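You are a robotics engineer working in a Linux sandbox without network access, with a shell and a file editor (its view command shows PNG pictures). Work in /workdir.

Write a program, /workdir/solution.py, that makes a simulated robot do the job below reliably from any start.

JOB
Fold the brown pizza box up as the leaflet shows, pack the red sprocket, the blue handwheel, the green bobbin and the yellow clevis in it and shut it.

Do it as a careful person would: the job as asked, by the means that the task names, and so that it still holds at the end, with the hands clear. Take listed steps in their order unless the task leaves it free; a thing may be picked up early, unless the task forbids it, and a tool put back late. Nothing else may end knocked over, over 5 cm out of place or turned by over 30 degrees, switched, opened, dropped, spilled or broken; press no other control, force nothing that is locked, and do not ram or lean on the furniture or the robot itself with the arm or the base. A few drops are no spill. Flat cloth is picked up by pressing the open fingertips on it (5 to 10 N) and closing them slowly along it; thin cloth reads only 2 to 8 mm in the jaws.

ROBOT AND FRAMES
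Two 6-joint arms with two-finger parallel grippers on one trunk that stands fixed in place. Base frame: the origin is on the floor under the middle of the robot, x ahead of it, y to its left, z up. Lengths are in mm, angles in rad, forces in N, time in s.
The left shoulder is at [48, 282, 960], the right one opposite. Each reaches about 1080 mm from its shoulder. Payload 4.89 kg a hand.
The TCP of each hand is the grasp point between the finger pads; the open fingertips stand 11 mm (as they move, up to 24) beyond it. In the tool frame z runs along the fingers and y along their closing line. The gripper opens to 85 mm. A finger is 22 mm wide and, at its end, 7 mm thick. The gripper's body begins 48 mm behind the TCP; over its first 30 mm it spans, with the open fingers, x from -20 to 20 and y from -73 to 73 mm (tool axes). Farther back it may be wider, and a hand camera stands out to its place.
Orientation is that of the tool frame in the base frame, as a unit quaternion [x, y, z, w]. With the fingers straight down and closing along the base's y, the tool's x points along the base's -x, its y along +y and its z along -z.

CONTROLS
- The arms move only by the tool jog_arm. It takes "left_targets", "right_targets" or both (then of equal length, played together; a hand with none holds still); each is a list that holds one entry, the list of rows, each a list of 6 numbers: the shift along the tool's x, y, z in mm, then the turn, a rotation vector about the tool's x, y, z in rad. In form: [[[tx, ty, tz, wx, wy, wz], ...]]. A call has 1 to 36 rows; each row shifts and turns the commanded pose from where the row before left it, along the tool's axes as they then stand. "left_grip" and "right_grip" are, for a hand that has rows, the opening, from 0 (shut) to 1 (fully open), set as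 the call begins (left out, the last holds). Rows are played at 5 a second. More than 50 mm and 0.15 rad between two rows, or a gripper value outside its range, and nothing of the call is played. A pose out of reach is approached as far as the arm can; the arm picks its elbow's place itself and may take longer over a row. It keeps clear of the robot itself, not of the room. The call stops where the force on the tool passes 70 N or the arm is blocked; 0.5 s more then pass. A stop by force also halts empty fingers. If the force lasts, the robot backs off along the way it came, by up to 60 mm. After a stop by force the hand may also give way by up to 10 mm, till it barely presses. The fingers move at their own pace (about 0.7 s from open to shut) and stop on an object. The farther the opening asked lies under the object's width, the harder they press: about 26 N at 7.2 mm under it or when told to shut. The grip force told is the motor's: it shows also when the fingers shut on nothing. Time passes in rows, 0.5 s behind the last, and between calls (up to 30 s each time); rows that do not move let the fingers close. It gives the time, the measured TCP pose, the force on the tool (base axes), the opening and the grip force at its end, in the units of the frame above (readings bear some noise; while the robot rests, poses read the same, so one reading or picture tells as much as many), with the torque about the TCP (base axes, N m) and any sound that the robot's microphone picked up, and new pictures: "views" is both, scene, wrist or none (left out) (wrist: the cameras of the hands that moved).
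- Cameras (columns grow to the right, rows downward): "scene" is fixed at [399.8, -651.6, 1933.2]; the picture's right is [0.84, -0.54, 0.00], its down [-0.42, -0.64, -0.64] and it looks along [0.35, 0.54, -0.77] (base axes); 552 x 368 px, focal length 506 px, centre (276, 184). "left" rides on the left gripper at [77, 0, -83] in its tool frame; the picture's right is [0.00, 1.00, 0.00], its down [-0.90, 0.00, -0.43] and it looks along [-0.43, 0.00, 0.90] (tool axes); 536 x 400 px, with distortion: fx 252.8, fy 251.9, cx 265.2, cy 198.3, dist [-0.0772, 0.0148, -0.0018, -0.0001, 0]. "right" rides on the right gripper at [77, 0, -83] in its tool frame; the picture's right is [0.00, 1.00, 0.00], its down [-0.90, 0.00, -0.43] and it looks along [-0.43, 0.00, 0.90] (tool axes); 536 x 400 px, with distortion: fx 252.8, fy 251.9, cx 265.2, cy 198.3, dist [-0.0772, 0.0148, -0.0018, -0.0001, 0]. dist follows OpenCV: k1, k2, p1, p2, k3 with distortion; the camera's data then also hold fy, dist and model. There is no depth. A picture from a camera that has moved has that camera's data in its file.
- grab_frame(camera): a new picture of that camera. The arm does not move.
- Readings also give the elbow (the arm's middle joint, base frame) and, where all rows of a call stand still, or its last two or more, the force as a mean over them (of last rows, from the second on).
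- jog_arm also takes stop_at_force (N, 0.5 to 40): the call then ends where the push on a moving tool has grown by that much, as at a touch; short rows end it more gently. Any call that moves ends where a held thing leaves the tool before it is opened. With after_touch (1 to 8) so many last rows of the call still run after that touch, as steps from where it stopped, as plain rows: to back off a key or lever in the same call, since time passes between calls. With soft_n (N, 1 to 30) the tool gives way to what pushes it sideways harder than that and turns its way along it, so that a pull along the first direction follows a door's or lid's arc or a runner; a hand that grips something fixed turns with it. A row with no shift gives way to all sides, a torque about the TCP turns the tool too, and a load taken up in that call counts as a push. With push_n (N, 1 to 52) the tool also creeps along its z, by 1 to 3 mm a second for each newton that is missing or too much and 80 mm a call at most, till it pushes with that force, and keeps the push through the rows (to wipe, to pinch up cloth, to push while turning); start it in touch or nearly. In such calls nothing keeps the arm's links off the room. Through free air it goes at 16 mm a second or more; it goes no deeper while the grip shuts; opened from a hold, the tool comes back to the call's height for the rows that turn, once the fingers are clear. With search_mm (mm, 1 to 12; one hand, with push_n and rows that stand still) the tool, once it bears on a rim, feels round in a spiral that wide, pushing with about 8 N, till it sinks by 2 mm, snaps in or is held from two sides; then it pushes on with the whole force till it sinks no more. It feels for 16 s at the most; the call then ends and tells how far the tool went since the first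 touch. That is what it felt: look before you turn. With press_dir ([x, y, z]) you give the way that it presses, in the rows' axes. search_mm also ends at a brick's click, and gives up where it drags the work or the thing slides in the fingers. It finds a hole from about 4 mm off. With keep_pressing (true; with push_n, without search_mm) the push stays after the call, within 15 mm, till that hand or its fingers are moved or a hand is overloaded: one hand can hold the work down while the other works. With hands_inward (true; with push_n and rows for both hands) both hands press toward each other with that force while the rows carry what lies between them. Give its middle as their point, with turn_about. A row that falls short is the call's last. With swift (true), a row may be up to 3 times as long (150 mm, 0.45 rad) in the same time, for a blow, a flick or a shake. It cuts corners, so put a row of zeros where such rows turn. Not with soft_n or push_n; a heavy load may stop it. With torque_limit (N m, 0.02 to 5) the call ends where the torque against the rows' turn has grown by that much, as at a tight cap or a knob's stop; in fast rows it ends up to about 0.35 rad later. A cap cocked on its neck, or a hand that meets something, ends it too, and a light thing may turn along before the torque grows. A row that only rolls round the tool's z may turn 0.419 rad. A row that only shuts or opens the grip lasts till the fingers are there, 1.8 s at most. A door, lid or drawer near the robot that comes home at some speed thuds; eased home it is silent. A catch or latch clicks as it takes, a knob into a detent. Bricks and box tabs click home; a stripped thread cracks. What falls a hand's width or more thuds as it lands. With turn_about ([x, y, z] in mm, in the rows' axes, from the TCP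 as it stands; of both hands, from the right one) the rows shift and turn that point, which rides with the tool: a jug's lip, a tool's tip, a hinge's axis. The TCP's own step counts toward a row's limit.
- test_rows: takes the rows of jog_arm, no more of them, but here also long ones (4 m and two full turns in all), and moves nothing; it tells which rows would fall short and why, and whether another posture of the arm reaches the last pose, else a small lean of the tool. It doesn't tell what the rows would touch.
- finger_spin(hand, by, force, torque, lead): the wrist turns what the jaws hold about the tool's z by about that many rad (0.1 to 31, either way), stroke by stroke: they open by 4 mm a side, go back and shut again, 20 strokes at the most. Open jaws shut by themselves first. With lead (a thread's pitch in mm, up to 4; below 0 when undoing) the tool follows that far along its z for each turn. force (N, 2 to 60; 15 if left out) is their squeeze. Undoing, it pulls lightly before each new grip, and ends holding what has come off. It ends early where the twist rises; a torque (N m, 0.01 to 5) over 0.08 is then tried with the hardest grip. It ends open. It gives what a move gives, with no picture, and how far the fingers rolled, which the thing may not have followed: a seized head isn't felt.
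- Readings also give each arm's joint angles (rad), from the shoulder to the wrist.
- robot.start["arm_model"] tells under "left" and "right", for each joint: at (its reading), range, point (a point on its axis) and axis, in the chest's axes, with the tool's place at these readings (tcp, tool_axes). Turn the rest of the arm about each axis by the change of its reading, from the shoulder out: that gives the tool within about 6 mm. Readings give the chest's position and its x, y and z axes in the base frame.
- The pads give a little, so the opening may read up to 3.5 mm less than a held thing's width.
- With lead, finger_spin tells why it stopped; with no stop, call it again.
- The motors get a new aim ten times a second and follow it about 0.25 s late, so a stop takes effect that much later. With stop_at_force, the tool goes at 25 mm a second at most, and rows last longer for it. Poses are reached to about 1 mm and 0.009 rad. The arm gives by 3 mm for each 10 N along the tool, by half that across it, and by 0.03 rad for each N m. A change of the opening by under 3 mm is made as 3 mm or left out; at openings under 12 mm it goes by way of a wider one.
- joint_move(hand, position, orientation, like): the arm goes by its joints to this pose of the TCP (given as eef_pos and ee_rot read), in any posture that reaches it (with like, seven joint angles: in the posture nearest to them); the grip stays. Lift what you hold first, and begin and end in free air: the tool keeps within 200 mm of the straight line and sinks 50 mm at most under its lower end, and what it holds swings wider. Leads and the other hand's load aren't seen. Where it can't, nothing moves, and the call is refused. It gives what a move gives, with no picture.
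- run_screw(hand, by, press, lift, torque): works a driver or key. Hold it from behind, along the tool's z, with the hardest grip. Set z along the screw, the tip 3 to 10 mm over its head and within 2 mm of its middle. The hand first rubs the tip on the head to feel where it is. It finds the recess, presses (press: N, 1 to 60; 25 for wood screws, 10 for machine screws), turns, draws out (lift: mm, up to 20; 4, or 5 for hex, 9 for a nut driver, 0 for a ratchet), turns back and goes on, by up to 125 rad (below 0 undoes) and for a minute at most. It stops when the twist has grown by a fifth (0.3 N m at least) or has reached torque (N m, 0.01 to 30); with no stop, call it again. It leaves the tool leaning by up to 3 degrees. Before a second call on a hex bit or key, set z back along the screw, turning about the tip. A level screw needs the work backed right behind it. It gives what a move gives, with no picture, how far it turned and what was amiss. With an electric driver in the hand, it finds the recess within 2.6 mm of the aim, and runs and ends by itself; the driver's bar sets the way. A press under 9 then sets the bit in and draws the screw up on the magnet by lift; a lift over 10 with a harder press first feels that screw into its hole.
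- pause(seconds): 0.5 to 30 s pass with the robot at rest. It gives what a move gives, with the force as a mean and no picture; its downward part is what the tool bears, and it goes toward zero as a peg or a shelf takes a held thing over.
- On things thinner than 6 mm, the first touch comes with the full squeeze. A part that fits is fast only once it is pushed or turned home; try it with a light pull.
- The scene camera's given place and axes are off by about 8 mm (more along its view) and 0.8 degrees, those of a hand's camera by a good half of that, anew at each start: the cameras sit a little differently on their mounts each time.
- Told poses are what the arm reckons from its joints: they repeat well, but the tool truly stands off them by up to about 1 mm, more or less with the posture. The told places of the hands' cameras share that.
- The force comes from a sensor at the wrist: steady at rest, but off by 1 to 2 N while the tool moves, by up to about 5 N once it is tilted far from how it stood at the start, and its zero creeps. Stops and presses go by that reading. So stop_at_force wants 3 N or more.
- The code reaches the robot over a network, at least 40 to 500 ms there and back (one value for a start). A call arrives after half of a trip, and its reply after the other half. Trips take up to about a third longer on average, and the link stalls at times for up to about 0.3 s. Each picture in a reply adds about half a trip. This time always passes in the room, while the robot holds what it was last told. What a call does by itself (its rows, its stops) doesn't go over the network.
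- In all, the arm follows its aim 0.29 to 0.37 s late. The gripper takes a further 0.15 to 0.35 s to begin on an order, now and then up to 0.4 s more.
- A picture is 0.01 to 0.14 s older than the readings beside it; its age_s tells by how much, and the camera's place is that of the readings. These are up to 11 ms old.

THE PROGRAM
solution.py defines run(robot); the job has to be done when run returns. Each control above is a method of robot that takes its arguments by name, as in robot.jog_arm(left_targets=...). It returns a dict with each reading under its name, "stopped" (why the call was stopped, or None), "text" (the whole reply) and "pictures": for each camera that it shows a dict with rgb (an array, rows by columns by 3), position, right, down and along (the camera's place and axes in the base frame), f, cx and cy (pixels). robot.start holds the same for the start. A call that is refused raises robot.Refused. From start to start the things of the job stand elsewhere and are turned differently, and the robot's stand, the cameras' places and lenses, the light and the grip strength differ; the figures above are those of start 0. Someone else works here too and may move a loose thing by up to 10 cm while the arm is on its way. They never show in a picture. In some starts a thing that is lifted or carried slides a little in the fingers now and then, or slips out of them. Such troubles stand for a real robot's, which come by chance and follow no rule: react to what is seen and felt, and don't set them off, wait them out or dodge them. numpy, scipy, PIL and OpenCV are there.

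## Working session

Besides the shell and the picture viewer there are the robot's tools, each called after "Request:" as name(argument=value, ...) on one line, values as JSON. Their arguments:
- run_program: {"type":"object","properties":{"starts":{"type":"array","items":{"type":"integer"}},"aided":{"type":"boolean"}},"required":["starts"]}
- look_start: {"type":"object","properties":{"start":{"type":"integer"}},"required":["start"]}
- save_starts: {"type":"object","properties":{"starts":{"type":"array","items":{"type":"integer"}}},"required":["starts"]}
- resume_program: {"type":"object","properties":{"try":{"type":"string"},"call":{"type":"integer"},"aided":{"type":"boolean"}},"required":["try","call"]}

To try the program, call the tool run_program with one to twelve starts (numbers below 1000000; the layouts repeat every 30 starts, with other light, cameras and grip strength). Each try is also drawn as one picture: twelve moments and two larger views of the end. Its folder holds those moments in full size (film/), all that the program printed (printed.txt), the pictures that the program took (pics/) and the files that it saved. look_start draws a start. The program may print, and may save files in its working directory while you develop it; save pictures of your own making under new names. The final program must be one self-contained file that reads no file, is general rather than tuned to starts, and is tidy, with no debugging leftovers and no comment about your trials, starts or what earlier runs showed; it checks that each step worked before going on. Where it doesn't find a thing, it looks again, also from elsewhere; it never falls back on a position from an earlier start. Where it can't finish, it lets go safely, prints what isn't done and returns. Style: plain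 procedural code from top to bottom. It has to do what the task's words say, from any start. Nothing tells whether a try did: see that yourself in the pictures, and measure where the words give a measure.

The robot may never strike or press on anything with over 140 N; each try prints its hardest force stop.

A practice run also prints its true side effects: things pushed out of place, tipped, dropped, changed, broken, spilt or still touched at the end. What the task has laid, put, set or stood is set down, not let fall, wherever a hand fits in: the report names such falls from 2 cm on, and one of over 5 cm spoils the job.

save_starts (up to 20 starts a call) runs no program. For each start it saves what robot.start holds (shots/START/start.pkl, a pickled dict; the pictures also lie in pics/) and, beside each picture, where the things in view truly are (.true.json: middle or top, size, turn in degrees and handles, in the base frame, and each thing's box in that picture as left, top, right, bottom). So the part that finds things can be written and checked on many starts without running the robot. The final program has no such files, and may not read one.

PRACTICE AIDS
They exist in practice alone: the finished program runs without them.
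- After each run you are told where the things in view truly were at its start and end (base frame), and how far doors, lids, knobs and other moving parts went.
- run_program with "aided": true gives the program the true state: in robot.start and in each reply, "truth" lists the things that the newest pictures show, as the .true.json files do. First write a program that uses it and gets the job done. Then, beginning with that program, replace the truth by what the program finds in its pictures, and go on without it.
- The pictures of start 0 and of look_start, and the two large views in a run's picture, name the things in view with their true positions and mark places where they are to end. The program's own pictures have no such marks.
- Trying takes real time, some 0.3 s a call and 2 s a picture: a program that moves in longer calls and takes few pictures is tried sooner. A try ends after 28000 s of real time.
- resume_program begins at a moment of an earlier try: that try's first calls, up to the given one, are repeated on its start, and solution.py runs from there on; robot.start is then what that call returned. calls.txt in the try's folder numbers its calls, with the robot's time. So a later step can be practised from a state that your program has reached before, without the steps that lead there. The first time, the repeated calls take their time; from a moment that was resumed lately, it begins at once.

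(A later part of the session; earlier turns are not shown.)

```bash
cd /workdir; sed -n 420,900p solution.py
```

```text
    points = []
    for a, b in zip(corners, np.roll(corners, -1, axis=0)):
        n = int(np.linalg.norm(b - a) / spacing) + 1
        points += [[[*(a + (b - a) * u + unit(b - a) * on), z] for on in (0, 1)] for u in np.arange(n) / n for z in (0, CARD)]
    return np.array(points)


COARSE_RIMS = {name: rim(panel[3], 50)[:, 0] for name, panel in PANELS.items()}
FINE_RIMS = {name: rim(panel[3], 6) for name, panel in PANELS.items()}


def placed(state, rims):
    """The rims' points in the base frame."""
    B, c = turned(UP, state['yaw']), [state['x'], state['y'], S['table']]
    return np.concatenate([rims[name] @ (B @ R).T + (B @ t + c) for name, (R, t) in folded(state).items()])


def silhouette(view, state, points, scale=1):
    pixels = np.int32(((project(view, state, points) + .5) * scale - .5) * 16)
    mask = np.zeros(np.multiply(view['free'].shape, scale), np.uint8)
    for panel in np.split(pixels, np.cumsum([len(r) for r in COARSE_RIMS.values()])[:-1]):
        cv2.fillConvexPoly(mask, cv2.convexHull(panel), 1, shift=4)
    return mask


def cover(views, state):
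    """The card pixels less the other pixels that the box covers in this state."""
    points, total = placed(state, COARSE_RIMS), 0
    for view in views:
        mask = silhouette(view, state, points)
        total += cv2.mean(view['card'], mask)[0] * cv2.countNonZero(mask)
    return total


def slide_to_fit(views, state, steps):
    """Shift and turn the box, by ever smaller steps, as long as it covers more card."""
    best = cover(views, state)
    for step in steps:
        before = None
        while before != best:
            before = best
            for name, change in [(name, s * step * size) for name, size in (('x', 1), ('y', 1), ('yaw', .3)) for s in (1, -1)]:
                other = {**state, name: state[name] + change}
                score = cover(views, other)
                if score > best + 1:
                    best, state = score, other
    return state


def bend_to_fit(views, state, names):
    """Try each named crease through its whole range; it stays as it is unless another angle is clearly better."""
    for name in names:
        now = state[name]
        options = [{**state, name: a} for a in [now, *range(-15, 126, 5)]]
        state = max(options, key=lambda other: cover(views, other) - 20 * (other is not options[0]) - abs(other[name] - now) / 2)
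    return state


def match_outline(view, state, reach):
    """For the rim points on the silhouette: their index, pixel, outward normal and how far out the card's edge is seen."""
    points = placed(state, FINE_RIMS)
    pixels = project(view, state, points[:, 0])
    along = project(view, state, points[:, 1]) - pixels
    normals = along[:, ::-1] * [1, -1] / (np.linalg.norm(along, axis=1, keepdims=True) + 1e-9)
    mask = silhouette(view, state, placed(state, COARSE_RIMS), 4)

    def across(image, offsets, scale=1):
        return sample(image, (pixels[:, None] + normals[:, None] * np.array(offsets)[:, None] + .5) * scale - .5)
    normals *= 1 - 2 * np.float32(across(mask, [1], 4))
    usable = across(view['free'], [-reach - 2, reach + 2]).all(1) & (across(mask, [-2, .6, 2, 4], 4) == [1, 0, 0, 0]).all(1)
    offsets = np.arange(-reach, reach + .1, .125)
    fall = across(view['brown'], offsets - 1) - across(view['brown'], offsets + 1)
    fall *= across(view['card'], offsets + 3) < .5
    peak = np.where(fall > .75 * fall.max(1, keepdims=True), fall, 0) * (np.abs(offsets - offsets[fall.argmax(1), None]) < 2)
    out = np.where(fall.max(1) > 6, (peak ** 2) @ offsets / ((peak ** 2).sum(1) + 1e-9), 99)
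    return np.flatnonzero(usable), pixels[usable], normals[usable], out[usable]


def fit_outline(views, state, spread):
    """Refine the values named in spread, which tells how well each is known already, on the edges in the views.

    Returns the state and the share of its outline that is then seen where it should be.
    """
    names, sigma, first = list(spread), np.array(list(spread.values())), np.array([state[name] for name in spread])
    for reach in (9, 7, 5, 4, 3, 3):
        matches = [match_outline(view, state, reach) for view in views]

        def outward(other):
            points = placed(other, FINE_RIMS)[:, 0]
            return np.concatenate([((project(view, other, points[index]) - pixels) * normals).sum(1)
                                   for view, (index, pixels, normals, _) in zip(views, matches)])
        out = np.concatenate([match[3] for match in matches])
        J = np.column_stack([outward({**state, name: state[name] + .1}) / .1 for name in names])
        weight = np.maximum(0, 1 - (out / (reach * .9)) ** 2) ** 2
        now = np.array([state[name] for name in names])
        now += np.linalg.solve(J.T * weight @ J + np.diag(sigma ** -2.), J.T * weight @ out + (first - now) / sigma ** 2)
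        state = {**state, **dict(zip(names, now))}
    return state, np.mean(np.abs(out) < 1.5) if len(out) > 50 else 0


def anywhere(views, state):
    """The box put where the card is seen, at the turn that fits best."""
    spots = np.concatenate([on_level(view, np.argwhere(view['card'][::4, ::4] > .9)[:, ::-1] * 4., S['table']) for view in views])
    spots = spots[(np.abs(spots[:, :2] - [800, 150]) < [350, 650]).all(1)]
    if len(spots) < 100:
        return state
    options = []
    for yaw in state['yaw'] + (np.arange(0, 360, 30) if state['front'] < 30 else np.array([0, -30, 30])):
        x, y, _ = np.median(spots, axis=0) - placed({**state, 'x': 0, 'y': 0, 'yaw': yaw}, COARSE_RIMS).mean(0)
        options.append(slide_to_fit(views, {**state, 'x': x, 'y': y, 'yaw': yaw}, (32, 16, 8)))
    return slide_to_fit(views, max(options, key=lambda other: cover(views, other)), (4, 2))


def guesses(views, expected):
    """States to begin a fit from: first what the last step may have made of the box, then ever less likely ones."""
    before, names = known_state(), [name for name in expected if name in CREASES]
    stages = [{**before, **{name: before[name] + u * (value - before[name]) for name, value in expected.items()}}
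              for u in ((1, .5, 0) if expected else (1,))]

    def best(options):
        return max(options, key=lambda state: cover(views, state) + 30 * (state is options[0]))
    yield best([slide_to_fit(views, bend_to_fit(views, state, names), (4, 2)) for state in stages])
    state = best([bend_to_fit(views, slide_to_fit(views, state, (16, 8, 4, 2)), names * 2) for state in stages])
    yield state
    yield bend_to_fit(views, anywhere(views, state), names)
    yield bend_to_fit(views, state, [name for name in CREASES if name in S['spread']] * 2)


def see_box(views, expected):
    """Take over the state of the box that the views show, if any; expected holds what the last step was to change."""
    found, least = None, .6
    for guess in guesses(views, expected):
        state, share = fit_outline(views, guess, {**S['spread'], **{name: 3 for name in expected if name in CREASES}})
        if share > least:
            found, least = state, share + .05
        if share > .85:
            break
    if found:
        set_box(found['x'], found['y'], found['yaw'])
        S['fold'] = {name: found[name] for name in CREASES}
    return found is not None


# ---------------------------------------------------------------- finding the parts

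Part = namedtuple('Part', 'long short high hue tolerance saturation spot')
PARTS = {'red sprocket': Part(50, 50, 21, 358, 16, .5, (31, -45)),
         'blue handwheel': Part(47, 47, 22, 221, 20, .42, (31, 16)),
         'green bobbin': Part(40, 40, 24, 131, 30, .3, (-34, -36)),
         'yellow clevis': Part(47, 26, 20, 45, 9, .58, (-36, 24))}
LIGHTS = (1, 14), (.7, 14), (.7, 45)  # colour limits (share of the saturation, least chroma) for plain light, glare and shade


def place_in_box(name):
    return in_box([*S['parts'][name][:2], 0])[:2]


def from_middle(name):
    """How far the part lies from the middle of the box's floor, sideways or lengthways."""
    return np.abs(place_in_box(name)).max()


def hulls(part):
    """The ways in which the part may lie: its turn and the corners of an upright prism that just holds it."""
    if part.long == part.short:
        return [(0, [(cos(a) * part.long / 2, sin(a) * part.long / 2, z) for a in range(0, 360, 20) for z in (0, part.high)])]
    return [(yaw, [(u * part.long / 2, v * wide / 2, z) for u in (1, -1) for v in (1, -1) for z in (0, high)] @ turned(UP, yaw).T)
            for wide, high in ((part.short, part.high), (part.high, part.short)) for yaw in range(0, 180, 3)]


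def sightings(view, part, paler, vivid):
    """For each blob of the part's colour over the table: how like the part it is, and its place (x, y, yaw)."""
    hue, saturation, value = cv2.split(cv2.cvtColor(view['rgb'], cv2.COLOR_RGB2HSV))
    off = wrap(hue - part.hue) / part.tolerance
    mask = np.uint8((np.abs(off) < 1) & (saturation > part.saturation * paler) & (saturation * value > vivid))
    for blob in cv2.findContours(mask, cv2.RETR_EXTERNAL, cv2.CHAIN_APPROX_SIMPLE)[0]:
        if cv2.contourArea(blob) < 40:
            continue
        hull = cv2.convexHull(blob)
        moments = cv2.moments(hull)
        x, y, _ = on_level(view, np.array([[moments['m10'], moments['m01']]]) / moments['m00'], S['table'] + part.high / 2)[0]
        inside = cv2.fillConvexPoly(np.zeros_like(mask), hull, 1)
        if not (S['span'][0] < x < S['span'][1] and abs(y) < 700 and mask[inside > 0].mean() > .45):
            continue
        trust = min(1, 1.6 - 2 * abs(np.median(off[inside * mask > 0])))
        if np.abs(in_box([x, y, 0])[:2]).max() > 100:
            ring = cv2.dilate(inside, np.ones((17, 17))) > cv2.dilate(inside, np.ones((7, 7)))
            trust *= np.mean(value[ring] > .3 * np.median(value[saturation < .5]))
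        for yaw, corners in hulls(part):
            model = cv2.convexHull(np.float32(project(view, S['mount'], np.add(corners, [x, y, S['table']]))))
            common = cv2.intersectConvexConvex(np.float32(hull), model)[0]
            yield trust * common / (moments['m00'] + cv2.contourArea(model) - common), (x, y, yaw)


def see_parts(views, names=PARTS):
    """Take over the places of the parts that the views show; returns their names."""
    seen = set()
    for name in names:
        found = [sighting for view in views for limits in LIGHTS for sighting in sightings(view, PARTS[name], *limits)]
        likeness, place = max(found, default=(0, None))
        if likeness > .5:
            S['parts'][name] = np.array(place)
            seen.add(name)
    return seen


# ---------------------------------------------------------------- looking

def lookout(h, heading=0):
    """A pose from which a hand's camera sees the whole box; heading swings the hand round the box."""
    out = turned(UP, SIDE[h] * heading) @ [0, SIDE[h], 0] @ S['B']
    return within_reach(h, reaching(h, [0, 60, 250] + 80 * out, -UP - tan(15) * out, out))


def park(h):
    """Take an idle hand well out of the other's way."""
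    p, R = lookout(h)
    move({h: within_reach(h, (p + [0, SIDE[h] * 225, 0], R))}, rest=2)


def withdraw():
    """Take both hands straight up and out to their lookouts."""
    take_stand(HANDS)
    travel({h: lookout(h) for h in HANDS}, 260)
    move({h: S['aim'][h] for h in HANDS}, grip={h: 0 for h in HANDS}, rest=3)
    take_stand(HANDS)


def search(what, found):
    """Look over the table from high up, from one place after another, until found(views) holds; returns all views."""
    R, views = frame([tan(10), 0, -1], [-1, 0, 0]), []
    for x, y in ((685, 0), (750, -50), (640, 120)):
        take_stand(HANDS)
        travel({h: (np.array([x, y + 80 + 250 * SIDE[h], S['table'] + 350]), R) for h in HANDS}, 300)
        move({h: S['aim'][h] for h in HANDS}, grip={h: 0 for h in HANDS}, rest=4)
        views += [take_view(h) for h in HANDS]
        if found(views):
            return views
    raise Trouble(what + ' could not be found')


def look(expected):
    """Withdraw the hands and find the box and the parts; look again if the box is not where the hands look."""
    for _ in range(3):
        withdraw()
        views, centre = [take_view(h) for h in HANDS], world([0, 60, 0])
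        if not see_box(views, expected):
            search('the box', lambda views: see_box(views[-2:], expected))
        elif np.linalg.norm(world([0, 60, 0]) - centre) < 80:
            break
        expected = {}
    S['in sight'] = see_parts(views)


def calibrate():
    """See the flat blank from all round, and so learn how the hands' cameras sit on their mounts."""
    for _ in range(3):
        look({})
        views = [take_view(h) for h in HANDS]
        for h in HANDS:
            park(OTHER[h])
            views.append(take_view(OTHER[h]))
            for heading in (65, 130):
                move({h: lookout(h, heading)}, rest=2)
                views.append(take_view(h))
            move({h: lookout(h)})
        state, share = fit_outline(views, known_state(), S['spread'])
        if share > .85:
            S['mount'] = {key: state[key] for key in MOUNT_SPREAD}
            S['spread'] = {**PLACE_SPREAD, **{name: .7 for name in CREASES}}
            return look({})
    raise Trouble('the views of the blank do not agree')


# ---------------------------------------------------------------- bringing the blank to the table's edge

def feel_table():
    """Touch the table's front edge and its top with the right hand, at a free spot between the parts and the blank."""
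    def room(y):
        spots = [(x, y) for x in np.arange(520, min(760, nearest + 30), 20)]
        return min([distance_from_blank(p, S['c'], S['yaw']) for p in spots] +
                   [np.linalg.norm(part[:2] - p) - 25 for part in S['parts'].values() for p in spots])
    nearest, S['rightmost'], _ = np.min(list(S['parts'].values()), axis=0)
    y = max(np.arange(S['rightmost'], 120, 10), key=lambda y: min(room(y), 35) - abs(y + 60) / 15)
    toward = S['B'][0]
    travel({'right': (np.array([500, y, S['table'] + 150]), FINGERS_DOWN)}, grip={'right': 0})
    if move({'right': shifted('right', -136 * UP)}, stop_at_force=6):
        raise Trouble('there is no room in front of the table')
    touch('right', toward * 230)
    S['edge'] = fingertip('right')[0] + 11
    S['span'] = (S['edge'] - 60, S['edge'] + 450)
    move({'right': [shifted('right', ahead * toward + up * UP) for ahead, up in ((-15, 0), (-15, 30), (28, 30))]})
    touch('right', -40 * UP, 3)
    S['table'] = fingertip('right')[2]
    set_box(*S['c'][:2], S['yaw'])


def clear_way(places):
    """Whether the blank keeps off the parts at all of these places (x, y, yaw)."""
    return all(distance_from_blank(part, place, place[2]) > 45 for part in S['parts'].values() for place in places)


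def turning_place():
    """The nearest place along the table's edge at which the blank can be turned without meeting a part."""
    x, yaws = S['edge'] + OVERHANG, S['yaw'] + wrap(90 - S['yaw']) * np.linspace(0, 1, 20)
    for y in range(170, 460, 10):
        if clear_way([(x, y, yaw) for yaw in yaws]):
            break
    return x, y


def beside_parts(x, gap=200):
    """A place for the box at this x, as near to the middle between the arms as the parts on the table allow."""
    loose = [part for name, part in S['parts'].items() if from_middle(name) > 95]
    return x, max([170] + [part[1] + gap for part in loose if part[0] < x + gap + 30])


def drag(goal):
    """Slide the box over the table under the left hand's fingertips."""
    way = in_box([*goal, S['table']])
    spot = np.array([0, 68. if S['fold']['flap'] > 30 else 30., 25])
    R = min((reaching('left', p, -UP, -S['B'][0])[1] for p in (spot, spot + way)), key=lambda R: -R[2, 2])
    park('right')
    travel({'left': (world(spot) - R @ TIP, R)}, grip={'left': 0})
    touch('left', [0, 0, -40])
    slide('left', way * 1.05, 14)


def swing():
    """Turn the blank's lid toward the robot: one hand pins the floor, the other pushes a wing's edge.

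    The pushing fingers lean only square to that edge, so that both their leading corners stay on the table.
    """
    turn = wrap(90 - S['yaw'])
    pusher = 'left' if turn > 0 else 'right'
    s, along = SIDE[pusher], {'left': 255, 'right': 285}[pusher]
    toe = (0, -7 * s, 24)

    def spot(angle, x, z=0):
        return turned(UP, angle) @ [s * x, along, z]

    def beside_wing(angle, x, z):
        across, lengthways, _ = turned(UP, angle).T
        return reaching(pusher, spot(angle, x, z), -UP, lengthways, toe, s * across)

    def inside_edge(angle, x):
        return world(spot(angle, x))[0] - S['edge']
    pin = reaching(OTHER[pusher], [0, 0, 25], unit(from_shoulder(OTHER[pusher], S['c'])) @ S['B'] * tan(15) - UP, -S['B'][0])
    travel({OTHER[pusher]: pin, pusher: beside_wing(0, 145, 25)}, grip={h: 0 for h in HANDS})
    press(OTHER[pusher], 8)
    angles, x = np.linspace(0, turn, int(abs(turn) / 2) + 2), 145
    if inside_edge(0, 152) > -18:
        touch(pusher, [0, 0, -45])
        ground = fingertip(pusher, toe)[2]
        move({pusher: S['aim'][pusher]}, rest=3, push_n=10, press_dir=downward(pusher))
        while len(angles) > 1 and inside_edge(angles[0], 142) > -20:
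            level = in_box(S['aim'][pusher][0] + S['aim'][pusher][1] @ toe)[2]
            n = min(len(angles) - 1, int(np.clip((inside_edge(angles[0], 142) + 30) / 11, 1, 6)))
            move({pusher: [beside_wing(a, 125.3, level) for a in angles[:n + 1]]}, 7, push_n=10, press_dir=downward(pusher))
            angles, x = angles[n:], 135
            if fingertip(pusher, toe)[2] > ground + 2.2:
                raise Trouble('the fingers have climbed onto the card')
    keys = [(angles[0], x)] + [(a, 125.3) for a in angles] + [(turn, 145)]
    move({pusher: [beside_wing(*key, -20) for key in keys]}, 15)


# ---------------------------------------------------------------- folding the tray

def buckle_side(h):
    """Push against a flat side's edge and lead it upward, so that the side rises off the table."""
    s, point = SIDE[h], (-11, 0, 20)

    def finger(x, z):
        return at([s * x, 0, z], -UP, [s, 0, 0], point)
    hold_down(OTHER[h], [-s * 25, -10, CARD], 25, 10 if s > 0 else 0, force=35)
    travel({h: finger(150, 12)}, grip={h: 60})
    touch(h, [0, 0, -20], 3)
    level = in_box(fingertip(h, point))[2]
    lift([h], 4)
    move({h: finger(147, level + .2)}, 2, rest=1)
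    if not move({h: finger(130, level + .2)}, 1.5, stop_at_force=5):
        raise Trouble('the finger missed the edge of the side')
    edge = s * in_box(fingertip(h, point))[0]
    arc = [(49 * (1 - cos(a)) + squeeze, 49 * sin(a) * (1 - a / 170))
           for a, squeeze in [(10, 9), (18, 8), (28, 6), (38, 4), (50, 2), (60, 2)]]
    move({h: [finger(edge - way, level + z) for way, z in [(4, .2), (5, 3), (8.5, 3.5)] + arc]}, 1.5)
    move({h: finger(150, 22 + level)}, 6, rest=1)


def fold_side(h):
    """Push a side far past upright and hold it there, so that it springs back to upright."""
    s, point = SIDE[h], (-11, 0, 24)

    def finger(x, z, lean=0):
        return reaching(h, [s * x, -10, z], [-s * sin(lean), 0, -cos(lean)], [s, 0, 0], point)

    def on_side(a):
        lean = np.clip(a - 70, 0, 20)
        gap = 1.5 + 22 * max(0, sin(a - 180 + lean))
        return finger(91.5 + 38 * cos(a) + gap * sin(a), 1.5 + 38 * sin(a) - gap * cos(a), lean)
    hold_down(OTHER[h], [-s * 25, -30, CARD], 25, 10 if s > 0 else 0)
    travel({h: finger(150, 5)}, grip={h: 0})
    move({h: [finger(137, 6), finger(130, 17), finger(120, 27)] + [on_side(a) for a in [*range(60, 146, 10), 146]]}, 6)
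    wait(7)
    move({h: [on_side(a) for a in range(146, 65, -15)] + [finger(118, 45), finger(118, 100)]}, 15)


def fold_ear(side, end):
    """Lead an ear round its crease with a fingertip, far past square, and hold it there."""
    s, e = SIDE[side], 1 if end == 'back' else -1
    h = side if end == 'back' else 'left'

    def on_ear(a, z=10):
        along, out = np.array([-s * sin(a), e * cos(a), 0]), np.array([s * cos(a), e * sin(a), 0])
        return reaching(h, [s * 91.5, e * 93.2, z] + 44 * along + 1.5 * out, -UP - tan(6) * out, e * out, (-11 * e, 0, 24))
    if end == 'back':
        hold_down(OTHER[h], [-s * 25, -30, CARD], 25, 10 if s > 0 else 0)
    else:
        hold_down('right', [-10, 30, CARD], 15, 30)
    travel({h: on_ear(-32)}, grip={h: 0})
    move({h: [on_ear(a) for a in [*range(-20, 146, 10), 146]]}, 8)
    wait(5)
    move({h: [on_ear(a) for a in range(146, 60, -10)] + [on_ear(62), on_ear(62, 80)]}, 15)


def square_sides():
    """Nudge both sides upright again; folding the ears has pulled them outward."""
    def both(x):
        return {h: reaching(h, [SIDE[h] * x, 20, 30], -UP, [SIDE[h], 0, 0], (-11, 0, 20)) for h in HANDS}
    travel(both(130), grip={h: 34 for h in HANDS})
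    move(both(92), 6, rest=8)
    move(both(115), 6)


def raise_front():
    """Tip the blank over the table's edge, get a finger under its front and fold the front wall up."""
    def finger(p):
        return reaching('left', p, [-sin(55), 0, -cos(55)], [-cos(55), 0, sin(55)], (11, 0, 24))

    def under_front(a, r=82):
        along, up = np.array([0, -cos(a), sin(a)]), np.array([0, sin(a), cos(a)])
        return finger([70, -96.5, 1.5] + r * along - up * (1.5 + 17 * cos(a) ** 2 + 7 * sin(a)))
    behind = in_box([S['edge'], S['c'][1], 0])[1] + 113
    travel({'right': at([0, behind, 15], [tan(15), 0, -1], [0, 1, 0]), 'left': finger([115, -165, 23])},
           grip={h: 0 for h in HANDS})
    move({'right': shifted('right', [0, -3, -46])}, 4, rest=2)
    move({'left': shifted('left', [-45, 0, 0])}, 8)
    move({'right': shifted('right', [0, 3, 46])}, 5)
    hold_down('right', [10, 42, CARD], 20, 22, [0, 1, 0])
    move({'left': [under_front(a) for a in range(30, 91, 6)]}, 8)
    wait(5)
    move({'left': [under_front(a) for a in range(90, 39, -10)] + [under_front(40, 120), finger([150, -160, 130])]}, 15)


def knee(front):
    """The crease of the inner wall, with the front wall at this angle."""
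    return np.array([12, -96.5 - 49 * cos(front) - 6.7 * cos(front + 8), 1.5 + 49 * sin(front) + 6.7 * sin(front + 8)])


def pinch(h):
    """Shut the fingers on a panel."""
    set_grip(h, 0)
    if opening(h) < CARD / 2:
        raise Trouble('the %s hand missed the card' % h)


def curl_front():
    """Pinch the inner wall and bend it over toward the tray."""
    def on_inner(front, tilt, r=17):
        along = np.array([0, sin(tilt), cos(tilt)])
        return at(knee(front) + r * along, -along, [1, 0, 0])
    hold_down('right', [-34, 10, CARD], 33, 8)
    front = S['fold']['front']
    outside = [12, -115 - 103.5 * cos(front), min(66, 103.5 * sin(front) - 15)]
    travel({'left': reaching('left', outside, -UP, [1, 0, 0], (0, 42.5, 11))}, grip={'left': 85})
    move({'left': on_inner(90, 0)}, 8)
    pinch('left')
    move({'left': [on_inner(*k) for k in [(80, 3), (70, 7), (60, 15), (54, 25), (52, 38), (52, 52)]]}, 4, .08)
    wait(5)
    move({'left': [on_inner(52, 30), on_inner(54, 10)]}, 6)
    set_grip('left', 45)
```

```bash
cd /workdir; sed -n 900,1401p solution.py
```

```text
    set_grip('left', 45)
    move({'left': on_inner(54, 10, 75)})


def lock_front():
    """Roll the inner wall down into the tray, then press on the wall's top and pinch it until its tabs click."""
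    def hand(p, point=(0, -22.5, 22)):
        return reaching('left', p, -UP, [1, 0, 0], point)

    def on_inner(tilt):
        along, out, extra = np.array([0, sin(tilt), cos(tilt)]), np.array([0, -cos(tilt), sin(tilt)]), 7 * (tilt < 90)
        return hand(knee(86) + (34 + extra) * along + 1.5 * out - [0, extra, 0])

    def astride(width, y, z):
        return hand([12, y, z], (0, max(width, 10) / 2, tip_length(width) - 1))
    hold_down('right', [-34, 10, CARD], 33, 8)
    if S['fold']['top'] + S['fold']['inner'] < 85:
        travel({'left': hand([12, -150, 80])}, grip={'left': 45})
        move({'left': [hand([12, -110, 82]), hand([12, -85, 82]), on_inner(65)]}, 6)
        move({'left': [on_inner(tilt) for tilt in (75, 85, 95, 105, 115, 124)]}, 4)
    else:
        travel({'left': astride(85, -150, 38)}, grip={'left': 85})
        move({'left': [astride(85, -125, 38), astride(85, -99, 45)]}, 4)
        for width, z in ((70, 46), (57, 45), (45, 40)):
            move({'left': astride(width, -100, z)}, 2, grip={'left': width}, rest=1)
    for width, y, z in ((33, -103, 33), (24, -100, 25), (19, -99, 20)):
        move({'left': astride(width, y, z)}, 2, grip={'left': width}, rest=1)
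    lift(['right'], 80)
    travel({'right': reaching('right', [-66, -92, 72], [tan(33), -tan(5), -1], [0, 1, 0])}, 80)
    S['heard'] = ''
    for _ in range(5):
        move({'left': astride(0, -98, 24)}, grip={'left': 0}, rest=5)
        press('right', 40)
        move({'left': astride(0, -98, 12)}, 1.5, rest=5)
        if S['heard'].count('click') > 1:
            break
        move({'left': astride(17, -98, 18)}, grip={'left': 17}, rest=10)
        lift(['right'], 40)
    S['locked'] = 'click' in S['heard']
    set_grip('left', 30)


# ---------------------------------------------------------------- folding the lid

def through(pose_at, keys, step=7):
    """The poses along a line through these sets of angles."""
    poses = []
    for a, b in zip(np.array(keys, float), np.array(keys[1:], float)):
        n = int(max(np.abs(b - a).max(), abs((b - a).sum())) / step) + 1
        poses += [pose_at(*(a + (b - a) * u)) for u in np.arange(1, n + 1) / n]
    return poses


def raise_back():
    """Lift the overhanging lid from below until the back wall stands."""
    def under_lid(a, x=107, r=118, lower=0):
        along, up = np.array([0, cos(a), sin(a)]), np.array([0, -sin(a), cos(a)])
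        p = [x, 96.5, 1.5] + r * along - up * (1.5 + lower + 17 * cos(a) ** 2 + 7 * sin(a))
        return at(p, [-sin(48), 0, -cos(48)], [-cos(48), 0, sin(48)], (11, 0, 24))
    hold_down('right', [0, -25, CARD], 25, 0)
    travel({'left': under_lid(-4, 150, lower=10)}, grip={'left': 0})
    move({'left': [under_lid(-4, lower=10)] + [under_lid(a) for a in range(0, 91, 6)]}, 12)
    wait(4)
    move({'left': [under_lid(a) for a in range(90, 19, -10)] + [under_lid(18, 160)]}, 20)


def fold_by_pinch(h, name, spot, out, camera, bent, rest):
    """Pinch a panel at spot, coming from the direction out (both on the flat blank), and bend it far past square.

    bent and rest are the angles of back wall, lid and this panel at the height of the bend and when it is let go.
    """
    def holding(back, lid, angle, away=0):
        R, t = folded({'back': back, 'lid': lid, name: angle})[name]
        return at(R @ (np.array([*spot, CARD / 2]) + away * np.array([*out, 0])) + t, -R @ [*out, 0], R @ [*camera, 0])
    now = (S['fold']['back'], S['fold']['lid'], max(S['fold'][name], -8))
    hold_down(OTHER[h], [0, -26, CARD], 25, 0)
    travel({h: holding(*now, 55)}, 260, {h: 85})
    move({h: holding(*now, -7)}, 15)
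    move({h: holding(*now)}, grip={h: 25}, rest=2)
    pinch(h)
    move({h: through(holding, [now, bent])}, 25)
    wait(6)
    move({h: through(holding, [bent, rest])}, 25)
    set_grip(h, 25)
    move({h: holding(*rest, 75)}, 20)


def fold_wing(h):
    s, slant = SIDE[h], {'left': 38, 'right': 45}[h]
    fold_by_pinch(h, h + ' wing', (s * 106, 255), (s * cos(slant), sin(slant)), (-s, 0), (40, 8, 118), (38, 3, 70))


def fold_flap():
    fold_by_pinch('right', 'flap', (-20, 345), (-sin(25), cos(25)), (-1, 0), (24, 2, 118), (32, 2, 68))


# ---------------------------------------------------------------- packing

def packed(name):
    """Whether the part is seen in the tray, not on another one and clear of where the wings and the flap will come."""
    (x, y), r = place_in_box(name), PARTS[name].long / 2
    alone = all(np.linalg.norm(place_in_box(other) - (x, y)) > (PARTS[name].short + PARTS[other].short) / 2 - 8
                for other in PARTS if other != name)
    return name in S['in sight'] and alone and abs(x) + r < 85 and r - 82 < y < 93 - r


def astray(name):
    """Whether the part lies in, on or close beside the tray, but not at its spot."""
    return from_middle(name) < 150 and np.linalg.norm(place_in_box(name) - PARTS[name].spot) > 12


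def foot(name):
    """The point of the table or of the box's floor on which the part stands."""
    return np.r_[S['parts'][name][:2], S['table'] + CARD * (from_middle(name) < 90)]


def cramped():
    """Whether a part lies so near to the box that the hand has no room."""
    return beside_parts(S['c'][0], 160)[1] > S['c'][1] + 10


def slanted(p, heading, lean, width):
    """The pose of the right hand, camera uppermost, whose pads hold a part that stands at p."""
    d = np.array([cos(heading), sin(heading), 0])
    R = frame(d * sin(lean) - UP * cos(lean), d)
    return p + UP * (3 + 11 * sin(lean) + 9 * cos(lean)) - R[:, 2] * (tip_length(width) - 9), R


def room(pose, width, name):
    """How far the right hand and its wrist keep from the box's walls and from all parts but the named one."""
    up = np.arange(0, 90, 5)
    out = np.interp(up, [0, 18, 25, 43, 70, 90], [width / 2 + 7, width / 2 + 8, width / 2 + 13, width / 2 + 23, 72, 75])
    hand = [(x, s * y, tip_length(width) - z) for x in (-11, 0, 11) for s in (1, -1) for y, z in zip(out, up)]
    last, middle = wrist_joints('right', pose)
    points = np.vstack([pose[0] + np.array(hand + [(80, 0, -92), (-10, 0, -110), (0, 0, -170)]) @ pose[1].T,
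                        np.linspace(last, last + 1.2 * (middle - last), 4)])
    radii, gaps = np.r_[np.zeros(len(hand)), 26, [52] * 6], []
    for panel, (R, t) in folded(S['fold']).items():
        if panel != 'floor':
            q, outline = (in_box(points) - t) @ R, np.array(PANELS[panel][3])
            beyond = np.maximum(0, np.maximum(outline.min(0) - q[:, :2], q[:, :2] - outline.max(0)))
            gaps.append(np.linalg.norm(np.c_[beyond, q[:, 2] - CARD / 2], axis=1) - CARD / 2)
    for other, part in S['parts'].items():
        if other != name:
            beside = np.linalg.norm(points[:, :2] - part[:2], axis=1) - PARTS[other].long / 2
            gaps.append(np.maximum(beside, points[:, 2] - S['table'] - 30))
    return (np.array(gaps) - radii).min()


def jutting(pose):
    """How far the right hand's camera or the forearm reach, low down, past the parts' place toward other furniture."""
    camera, middle = pose[0] + pose[1] @ [84, 0, -92], wrist_joints('right', pose)[1]
    forearm = middle + 150 * unit(np.cross(from_shoulder('right', middle), UP))
    aside = [min(S['rightmost'] - 75 - y, S['table'] + 180 - z) + r for (_, y, z), r in ((camera, 20), (forearm, 62))]
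    return np.maximum(0, [camera[0] - S['edge'] - 415, *aside]).sum()


def least_lean(p, heading, width, least=0):
    """The least lean at which the right hand reaches p, or None."""
    for lean in range(least, 55, 3):
        if stretch('right', slanted(p, heading, lean, width)) < STRETCH + np.clip(lean - 15, 0, 28):
            return lean


def plan_grasp(name):
    """The heading, lean, width and opening of the best grasp; it leans about as much as the way to the box will need."""
    long, short = PARTS[name].long, PARTS[name].short
    part, options = S['parts'][name], []
    p, q = foot(name), world([*PARTS[name].spot, 40])
    for off, less in [(off, less) for off in range(-120, -14, 5) for less in (0, 12)]:
        heading = bearing('right', p) + off
        turn = (heading - part[2] + 45) % 180 - 45
        width = short if turn < 45 else long
        askew = abs((turn + 45) % 90 - 45) * (long != short)
        needed = least_lean(q, bearing('right', q) - 22, width) or 0
        lean = least_lean(p, heading, width, max(0, needed - less))
        if lean is not None:
            pose = slanted(p, heading, lean, width)
            awkward = .05 * abs(off + 30) + 15 * (width > short) + 3 * jutting(pose)
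            for margin, risk in ((24, 0), (14, 20)):
                cost = abs(lean - needed) + 1.5 * askew + awkward + risk - 8 * min(6, room(pose, width + margin, name))
                options.append((cost, heading, lean, width, width + margin))
    if not options:
        raise Trouble('the %s is out of reach' % name)
    return min(options)[1:]


def plan_release(name, lean, width):
    """The pose that sets the part down at its spot in the box, or near it if another part lies there.

    A hand that leans far is set up to 15 degrees straighter, so that its wrist keeps off the lid.
    """
    def pose_at(spot):
        q = world([*spot, CARD])
        heading = bearing('right', q) - 22
        return slanted(q, heading, least_lean(q, heading, width, max(lean - 15, min(lean, 24))) or lean, width)

    def cost(spot):
        gaps = [np.linalg.norm(world([*spot, 0])[:2] - part[:2]) - (PARTS[other].long + PARTS[name].long) / 2
                for other, part in S['parts'].items() if other != name]
        return np.linalg.norm(np.subtract(spot, PARTS[name].spot)) - 30 * min(4, room(pose_at(spot), width + 10, name), *gaps)
    nearby = [np.add(PARTS[name].spot, (x, y)) for x in (-3, 0, 3) for y in (-3, 0, 3)]
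    return pose_at(min(nearby + [(x, y) for x in range(-48, 49, 12) for y in range(-48, 55, 12)], key=cost))


def search_part(name):
    search('the ' + name, lambda views: name in see_parts(views))


def pick(name):
    """Hover over the part until it is seen where it is expected, then take it."""
    for _ in range(5):
        if cramped() or astray(name):
            raise Trouble('a part lies too near to the box')
        expected = S['parts'][name].copy()
        heading, lean, width, wide = plan_grasp(name)
        travel({'right': moved(slanted(foot(name), heading, lean, width), 55 * UP)}, 200, {'right': wide})
        move({'right': S['aim']['right']}, rest=1)
        if not see_parts([take_view('right')], [name]):
            search_part(name)
            park('left')
            continue
        part = S['parts'][name]
        if np.linalg.norm(part[:2] - expected[:2]) < 12 and abs(wrap(2 * (part[2] - expected[2]))) < 20:
            break
    else:
        raise Trouble('the %s is not where it was seen' % name)
    pose = slanted(foot(name), heading, lean, width)
    move({'right': moved(pose, 35 * UP)})
    if move({'right': pose}, 12, stop_at_force=8):
        raise Trouble('the hand came down on something')
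    set_grip('right', 0)
    if not 13 < opening('right') < PARTS[name].long + 6:
        set_grip('right', 85)
        raise Trouble('the hand has no proper hold on the ' + name)
    return pose, lean, width


def set_down(h, most):
    """Lower what the hand carries until it stands, and open the fingers a little."""
    move({h: shifted(h, -most * UP)}, 3, stop_at_force=3)
    S['carrying'] = S['fallen'] = None
    set_grip(h, opening(h) + 11)


def look_down_on(name):
    """Find a part at the box from straight above, since it may lie on the rim or on another part; else look all over."""
    ahead = turned(UP, bearing('right', S['parts'][name]) - 30)[:, 0] @ S['B']
    park('left')
    for _ in range(2):
        move({'right': reaching('right', [*place_in_box(name), 280], tan(25) * ahead - UP, ahead, CAMERA)}, rest=2)
        seen = see_parts([take_view('right')], [name])
    move({h: lookout(h) for h in HANDS})
    if not seen:
        search_part(name)


def retrieve(name):
    """Bring a part that has fallen at the box to its spot: lift it off the rim, or slide it under a fingertip."""
    place = place_in_box(name)
    h, way = 'left' if place[0] > 0 else 'right', np.r_[PARTS[name].spot - place, 0]
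    aim = np.clip(place, -74, 74) if from_middle(name) < 84 else place
    hold_down(OTHER[h], [-SIDE[h] * 70, -93, 52], 25, 0, force=15)
    travel({h: reaching(h, [*aim, 95], -UP, [SIDE[h], 0, 0])}, grip={h: 0})
    touch(h, -95 * UP, 3)
    top = in_box(fingertip(h))[2]
    if top > 58:
        lift([h], 10)
        set_grip(h, 80)
        move({h: shifted(h, (44 - top) * UP)}, 3, stop_at_force=5)
        set_grip(h, 0)
        S['carrying'], S['fallen'] = h, name
        move({h: [shifted(h, 45 * UP), shifted(h, way + 45 * UP)]}, 10)
        set_down(h, 95)
    else:
        outside = top < 45 and from_middle(name) > 92
        slide(h, np.r_[place / 2, 0] if outside else way, 7)


def pack(name):
    """Take one step toward having the part packed; it counts as fallen from when it is lifted until it stands again."""
    if astray(name):
        look_down_on(name)
    if astray(name) and from_middle(name) < 108:
        return retrieve(name)
    if cramped():
        return drag(beside_parts(S['c'][0]))
    park('left')
    taken, lean, width = pick(name)
    release = plan_release(name, lean, width)
    S['carrying'], S['fallen'] = 'right', name
    move({'right': [moved(taken, 75 * UP), moved(release, 75 * UP), moved(release, 22 * UP)]}, 25)
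    set_down('right', 28)
    move({'right': moved(release, 90 * UP)}, 15)


# ---------------------------------------------------------------- shutting

def fingertip_corners(y, z):
    return np.array([(x, y + np.sign(y) * thick, z) for x in (-11, 11) for thick in (0, 7)])


def fork(back, lid, gap, width, depth, lean):
    """The open left hand with its inner finger on the lid's outside, depth from the lid's front, and its outer
    finger in the direction gap from there: position, rotation and the outer fingertip's corners (box frame)."""
    Q, t = folded({'back': back, 'lid': lid})['lid']
    slope = max(back + lid, 90 - lean)
    outside = np.array([0, sin(slope), -cos(slope)])
    spot = Q @ [0, PANELS['flap'][1][1], 0] + t - depth * np.array([0, cos(slope), sin(slope)])
    y, z = unit(gap), np.array([0, -sin(lean), -cos(lean)])
    z = unit(z - y * (z @ y))
    R = np.column_stack([np.cross(y, z), y, z])
    inner = fingertip_corners(-width / 2, tip_length(width)) @ R.T
    p = spot - inner[(inner @ outside).argmin()]
    return p, R, p + fingertip_corners(width / 2, tip_length(width)) @ R.T


def lower_lid():
    """Bring the lid over the tray and lower it with both wings pushed in, so that they slide inside the sides."""
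    def at_wings(back, lid, out):
        slope = back + lid
        p, R, corners = fork(back, lid, [79, -23, -19], 85, np.interp(slope, [40, 110, 122, 158], [18, 30, 32, 50]),
                             np.interp(slope, [30, 90], [15, 0]))
        x, y, z = corners[corners[:, 0].argmin()]
        return {'left': (world(p + [81.5 + out - x, 0, 0]), S['B'] @ R),
                'right': reaching('right', [-84.5 - out, y, z], [tan(15), 0, -1], [-1, 0, 0], (-11, 0, 24))}

    def both(keys):
        return {h: [at_wings(*key)[h] for key in keys] for h in HANDS}
    start = (min(S['fold']['back'] - 10, 88), S['fold']['lid'])
    hold_down('right', [-50, -93, 50], 22, 0, force=18)
    travel({'left': moved(at_wings(*start, 24)['left'], [0, 25, 0])}, 270, {'left': 85})
    keys = [start] + [key for key in [(60, 4), (88, 12)] if sum(key) > sum(start)] + [(91, 31)]
    move({'left': through(lambda back, lid: at_wings(back, lid, 24)['left'], keys)}, 20, rest=1)
    wait(5)
    lift(['right'], 30)
    beside = at_wings(91, 31, 35)['right']
    move({'right': [shifted('right', [-70, 0, 40]), moved(beside, [-20, 0, 0]), beside]}, 25)
    move(both([(91, 31, 24), (91, 31, 0)]), 4, rest=2)
    move(both([(91, lid, 0) for lid in range(38, 69, 6)]), 6, rest=2)
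    move(both([(91, 68, 16)]), 4, rest=2)


def tuck_flap():
    """With the right hand behind the box, push the flap in and lower the lid until the flap is inside the front wall."""
    def behind(y):
        return reaching('right', [-10, y, 36], [tan(5), -tan(15), -1], [0, 1, 0], (-11, 0, 11))

    def at_flap(lid, out, up=0):
        p, R, corners = fork(90, lid, [56, -36, -22], 70, 25, -2)
        x, y, _ = corners[corners[:, 1].argmax()]
        return world(p + [52 - x, 96.5 - 183 * sin(lid) - out - y, up]), S['B'] @ R
    travel({'right': behind(115), 'left': at_flap(S['fold']['lid'], 25, 25)}, grip={'right': 85, 'left': 70})
    move({'right': behind(95)}, 4)
    set_box(*world([0, -3, 0])[:2], S['yaw'])
    move({'left': at_flap(71, 22)}, 5, rest=1)
    move({'left': at_flap(71, 0)}, 4, rest=1)
    move({'left': [at_flap(lid, 0) for lid in (75, 78, 81)]}, 3, rest=1)
    move({'left': [at_flap(81, 12, 3), at_flap(81, 12, 45)]}, 6)
    move({'right': behind(115)}, 10)


def press_lid():
    """Press the lid flush: the fingertips lie across its front edge and end on the front wall."""
    park('right')
    travel({'left': reaching('left', [0, -84, 100], -UP, [0, 1, 0])}, grip={'left': 0})
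    move({'left': shifted('left', [0, 0, -52])}, 3, stop_at_force=7)
    S['flush'] = in_box(fingertip('left'))[2] < 55.5
    wait(5)


# ---------------------------------------------------------------- the job

def let_go():
    """After trouble: set down what a hand still holds, open a hand that pinches the card and draw the hands back."""
    S['carrying'] = None
    wait(1)
    take_stand(HANDS)
    for h in HANDS:
        if 1.5 < opening(h) < 12:
            set_grip(h, 30)
        elif opening(h) >= 12 and S['reply'][h + '_finger_force'] > 5:
            set_down(h, 110)
        p, R = S['aim'][h]
        move({h: within_reach(h, (p - 30 * R[:, 2], R))}, 10)


def attempt(what, action, expected, done, tries=3):
    """Do a step and look at the result, again if need be; expected tells what the step should make of the box."""
    for _ in range(tries):
        try:
            action()
        except Trouble as trouble:
            print('Trouble while %s: %s' % (what, trouble))
            let_go()
        look(expected)
        if done():
            return
    raise Trouble(what + ' did not work')


def bent(least, *names):
    return lambda: all(S['fold'][name] > least for name in names)


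def pair(name, angle):
    return {h + ' ' + name: angle for h in HANDS}


def survey():
    """Find the blank, the parts and the table."""
    def all_parts(views):
        return len(see_parts(views)) == len(PARTS)
    views = search('the blank with the four parts', lambda views: all_parts(views) and see_box(views[-2:], {}))
    feel_table()
    if not all_parts(views):
        search('one of the parts', all_parts)
    calibrate()


def bring_to(place):
    def there():
        return np.linalg.norm(S['c'][:2] - place) < 7
    if not there():
        attempt('sliding the box', lambda: drag(place), dict(zip('xy', place)), there, 5)


def place_blank():
    for _ in range(6):
        bring_to(turning_place())
        attempt('turning the blank', swing, {'yaw': S['yaw'] + wrap(90 - S['yaw']), 'lid': -8}, lambda: True)
        if abs(wrap(S['yaw'] - 90)) < 5:
            return bring_to(beside_parts(S['edge'] + OVERHANG))
    raise Trouble('turning the blank did not work')


def fold_tray():
    for h in HANDS:
        side = h + ' side'
        attempt('lifting the ' + side, lambda: buckle_side(h), {side: 24}, bent(12, side))
        attempt('folding the ' + side, lambda: fold_side(h), {side: 82}, bent(70, side))
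    for end in ('back', 'front'):
        for h in HANDS:
            ear = '%s %s ear' % (h, end)
            attempt('folding the ' + ear, lambda: fold_ear(h, end), {ear: 85}, bent(65, ear))
    attempt('squaring the sides', square_sides, pair('side', 82), bent(74, 'left side', 'right side'))
    attempt('raising the front wall', raise_front, {'front': 50}, bent(35, 'front'))
    attempt('bending the inner wall', curl_front, {'front': 51, 'top': 2, 'inner': 44}, bent(28, 'inner'))
    tray = {'front': 89.3, 'top': 92, 'inner': 87, **pair('side', 89.5), **pair('front ear', 90)}
    attempt('locking the front wall', lock_front, tray, lambda: S['locked'] and S['fold']['front'] > 82)
    S['fold'].update(tray)
    S['spread'] = {name: spread for name, spread in S['spread'].items() if name not in tray}


def fold_lid():
    attempt('raising the back wall', raise_back, {'back': 34, 'lid': 0}, bent(18, 'back'))
    bring_to(beside_parts(max(S['c'][0], 745)))
    for h in HANDS:
        attempt('folding the %s wing' % h, lambda: fold_wing(h), {h + ' wing': 68}, bent(55, h + ' wing'))
    attempt('folding the flap', fold_flap, {'flap': 68}, bent(55, 'flap'))


def pack_parts():
    """Pack each part, and check them all once more; one that has fallen into the tray is set down anew."""
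    for name in [*PARTS] * 2:
        if not packed(name):
            attempt('packing the ' + name, lambda: pack(name), {}, lambda: packed(name), 6)
        for _ in range(2):
            if S['fallen'] == name:
                attempt('setting the %s down' % name, lambda: pack(name), {}, lambda: True)


def shut_box():
    attempt('lowering the lid', lower_lid, {'back': 90, 'lid': 66, **pair('wing', 87), **pair('back ear', 90)}, bent(55, 'lid'))
    attempt('tucking the flap in', tuck_flap, {'lid': 80, 'flap': 95}, bent(76, 'lid', 'flap'))
    attempt('pressing the lid home', press_lid, {'lid': 90, 'flap': 92, **pair('wing', 88)},
            lambda: S['flush'] and S['fold']['lid'] > 86 and bent(72, 'flap', 'left wing', 'right wing')())


def give_up(trouble, undone):
    print('Stopped: %s.  Not done: %s.' % (trouble, ', '.join(undone)))
    try:
        let_go()
        lift(HANDS, 60)
    except Trouble as further:
        print('The hands could not be drawn clear: %s' % further)


def run(robot):
    S.update(robot=robot, heard='', table=740., span=(500, 1150), parts={}, carrying=None, fallen=None, locked=False, flush=False,
             fold=dict.fromkeys(CREASES, 0.), mount=dict.fromkeys(MOUNT_SPREAD, 0.), spread={**PLACE_SPREAD, **MOUNT_SPREAD})
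    note(robot.start)
    S['aim'] = {h: measured(h) for h in HANDS}
    set_box(0, 0, 0)
    steps = {'finding the things': survey, 'placing the blank': place_blank, 'folding the tray': fold_tray,
             'folding the lid': fold_lid, 'packing the parts': pack_parts, 'shutting the box': shut_box}
    for done, step in enumerate(steps.values()):
        try:
            step()
        except Trouble as trouble:
            return give_up(trouble, list(steps)[done:])
    print('The box is folded, packed and shut.')
```

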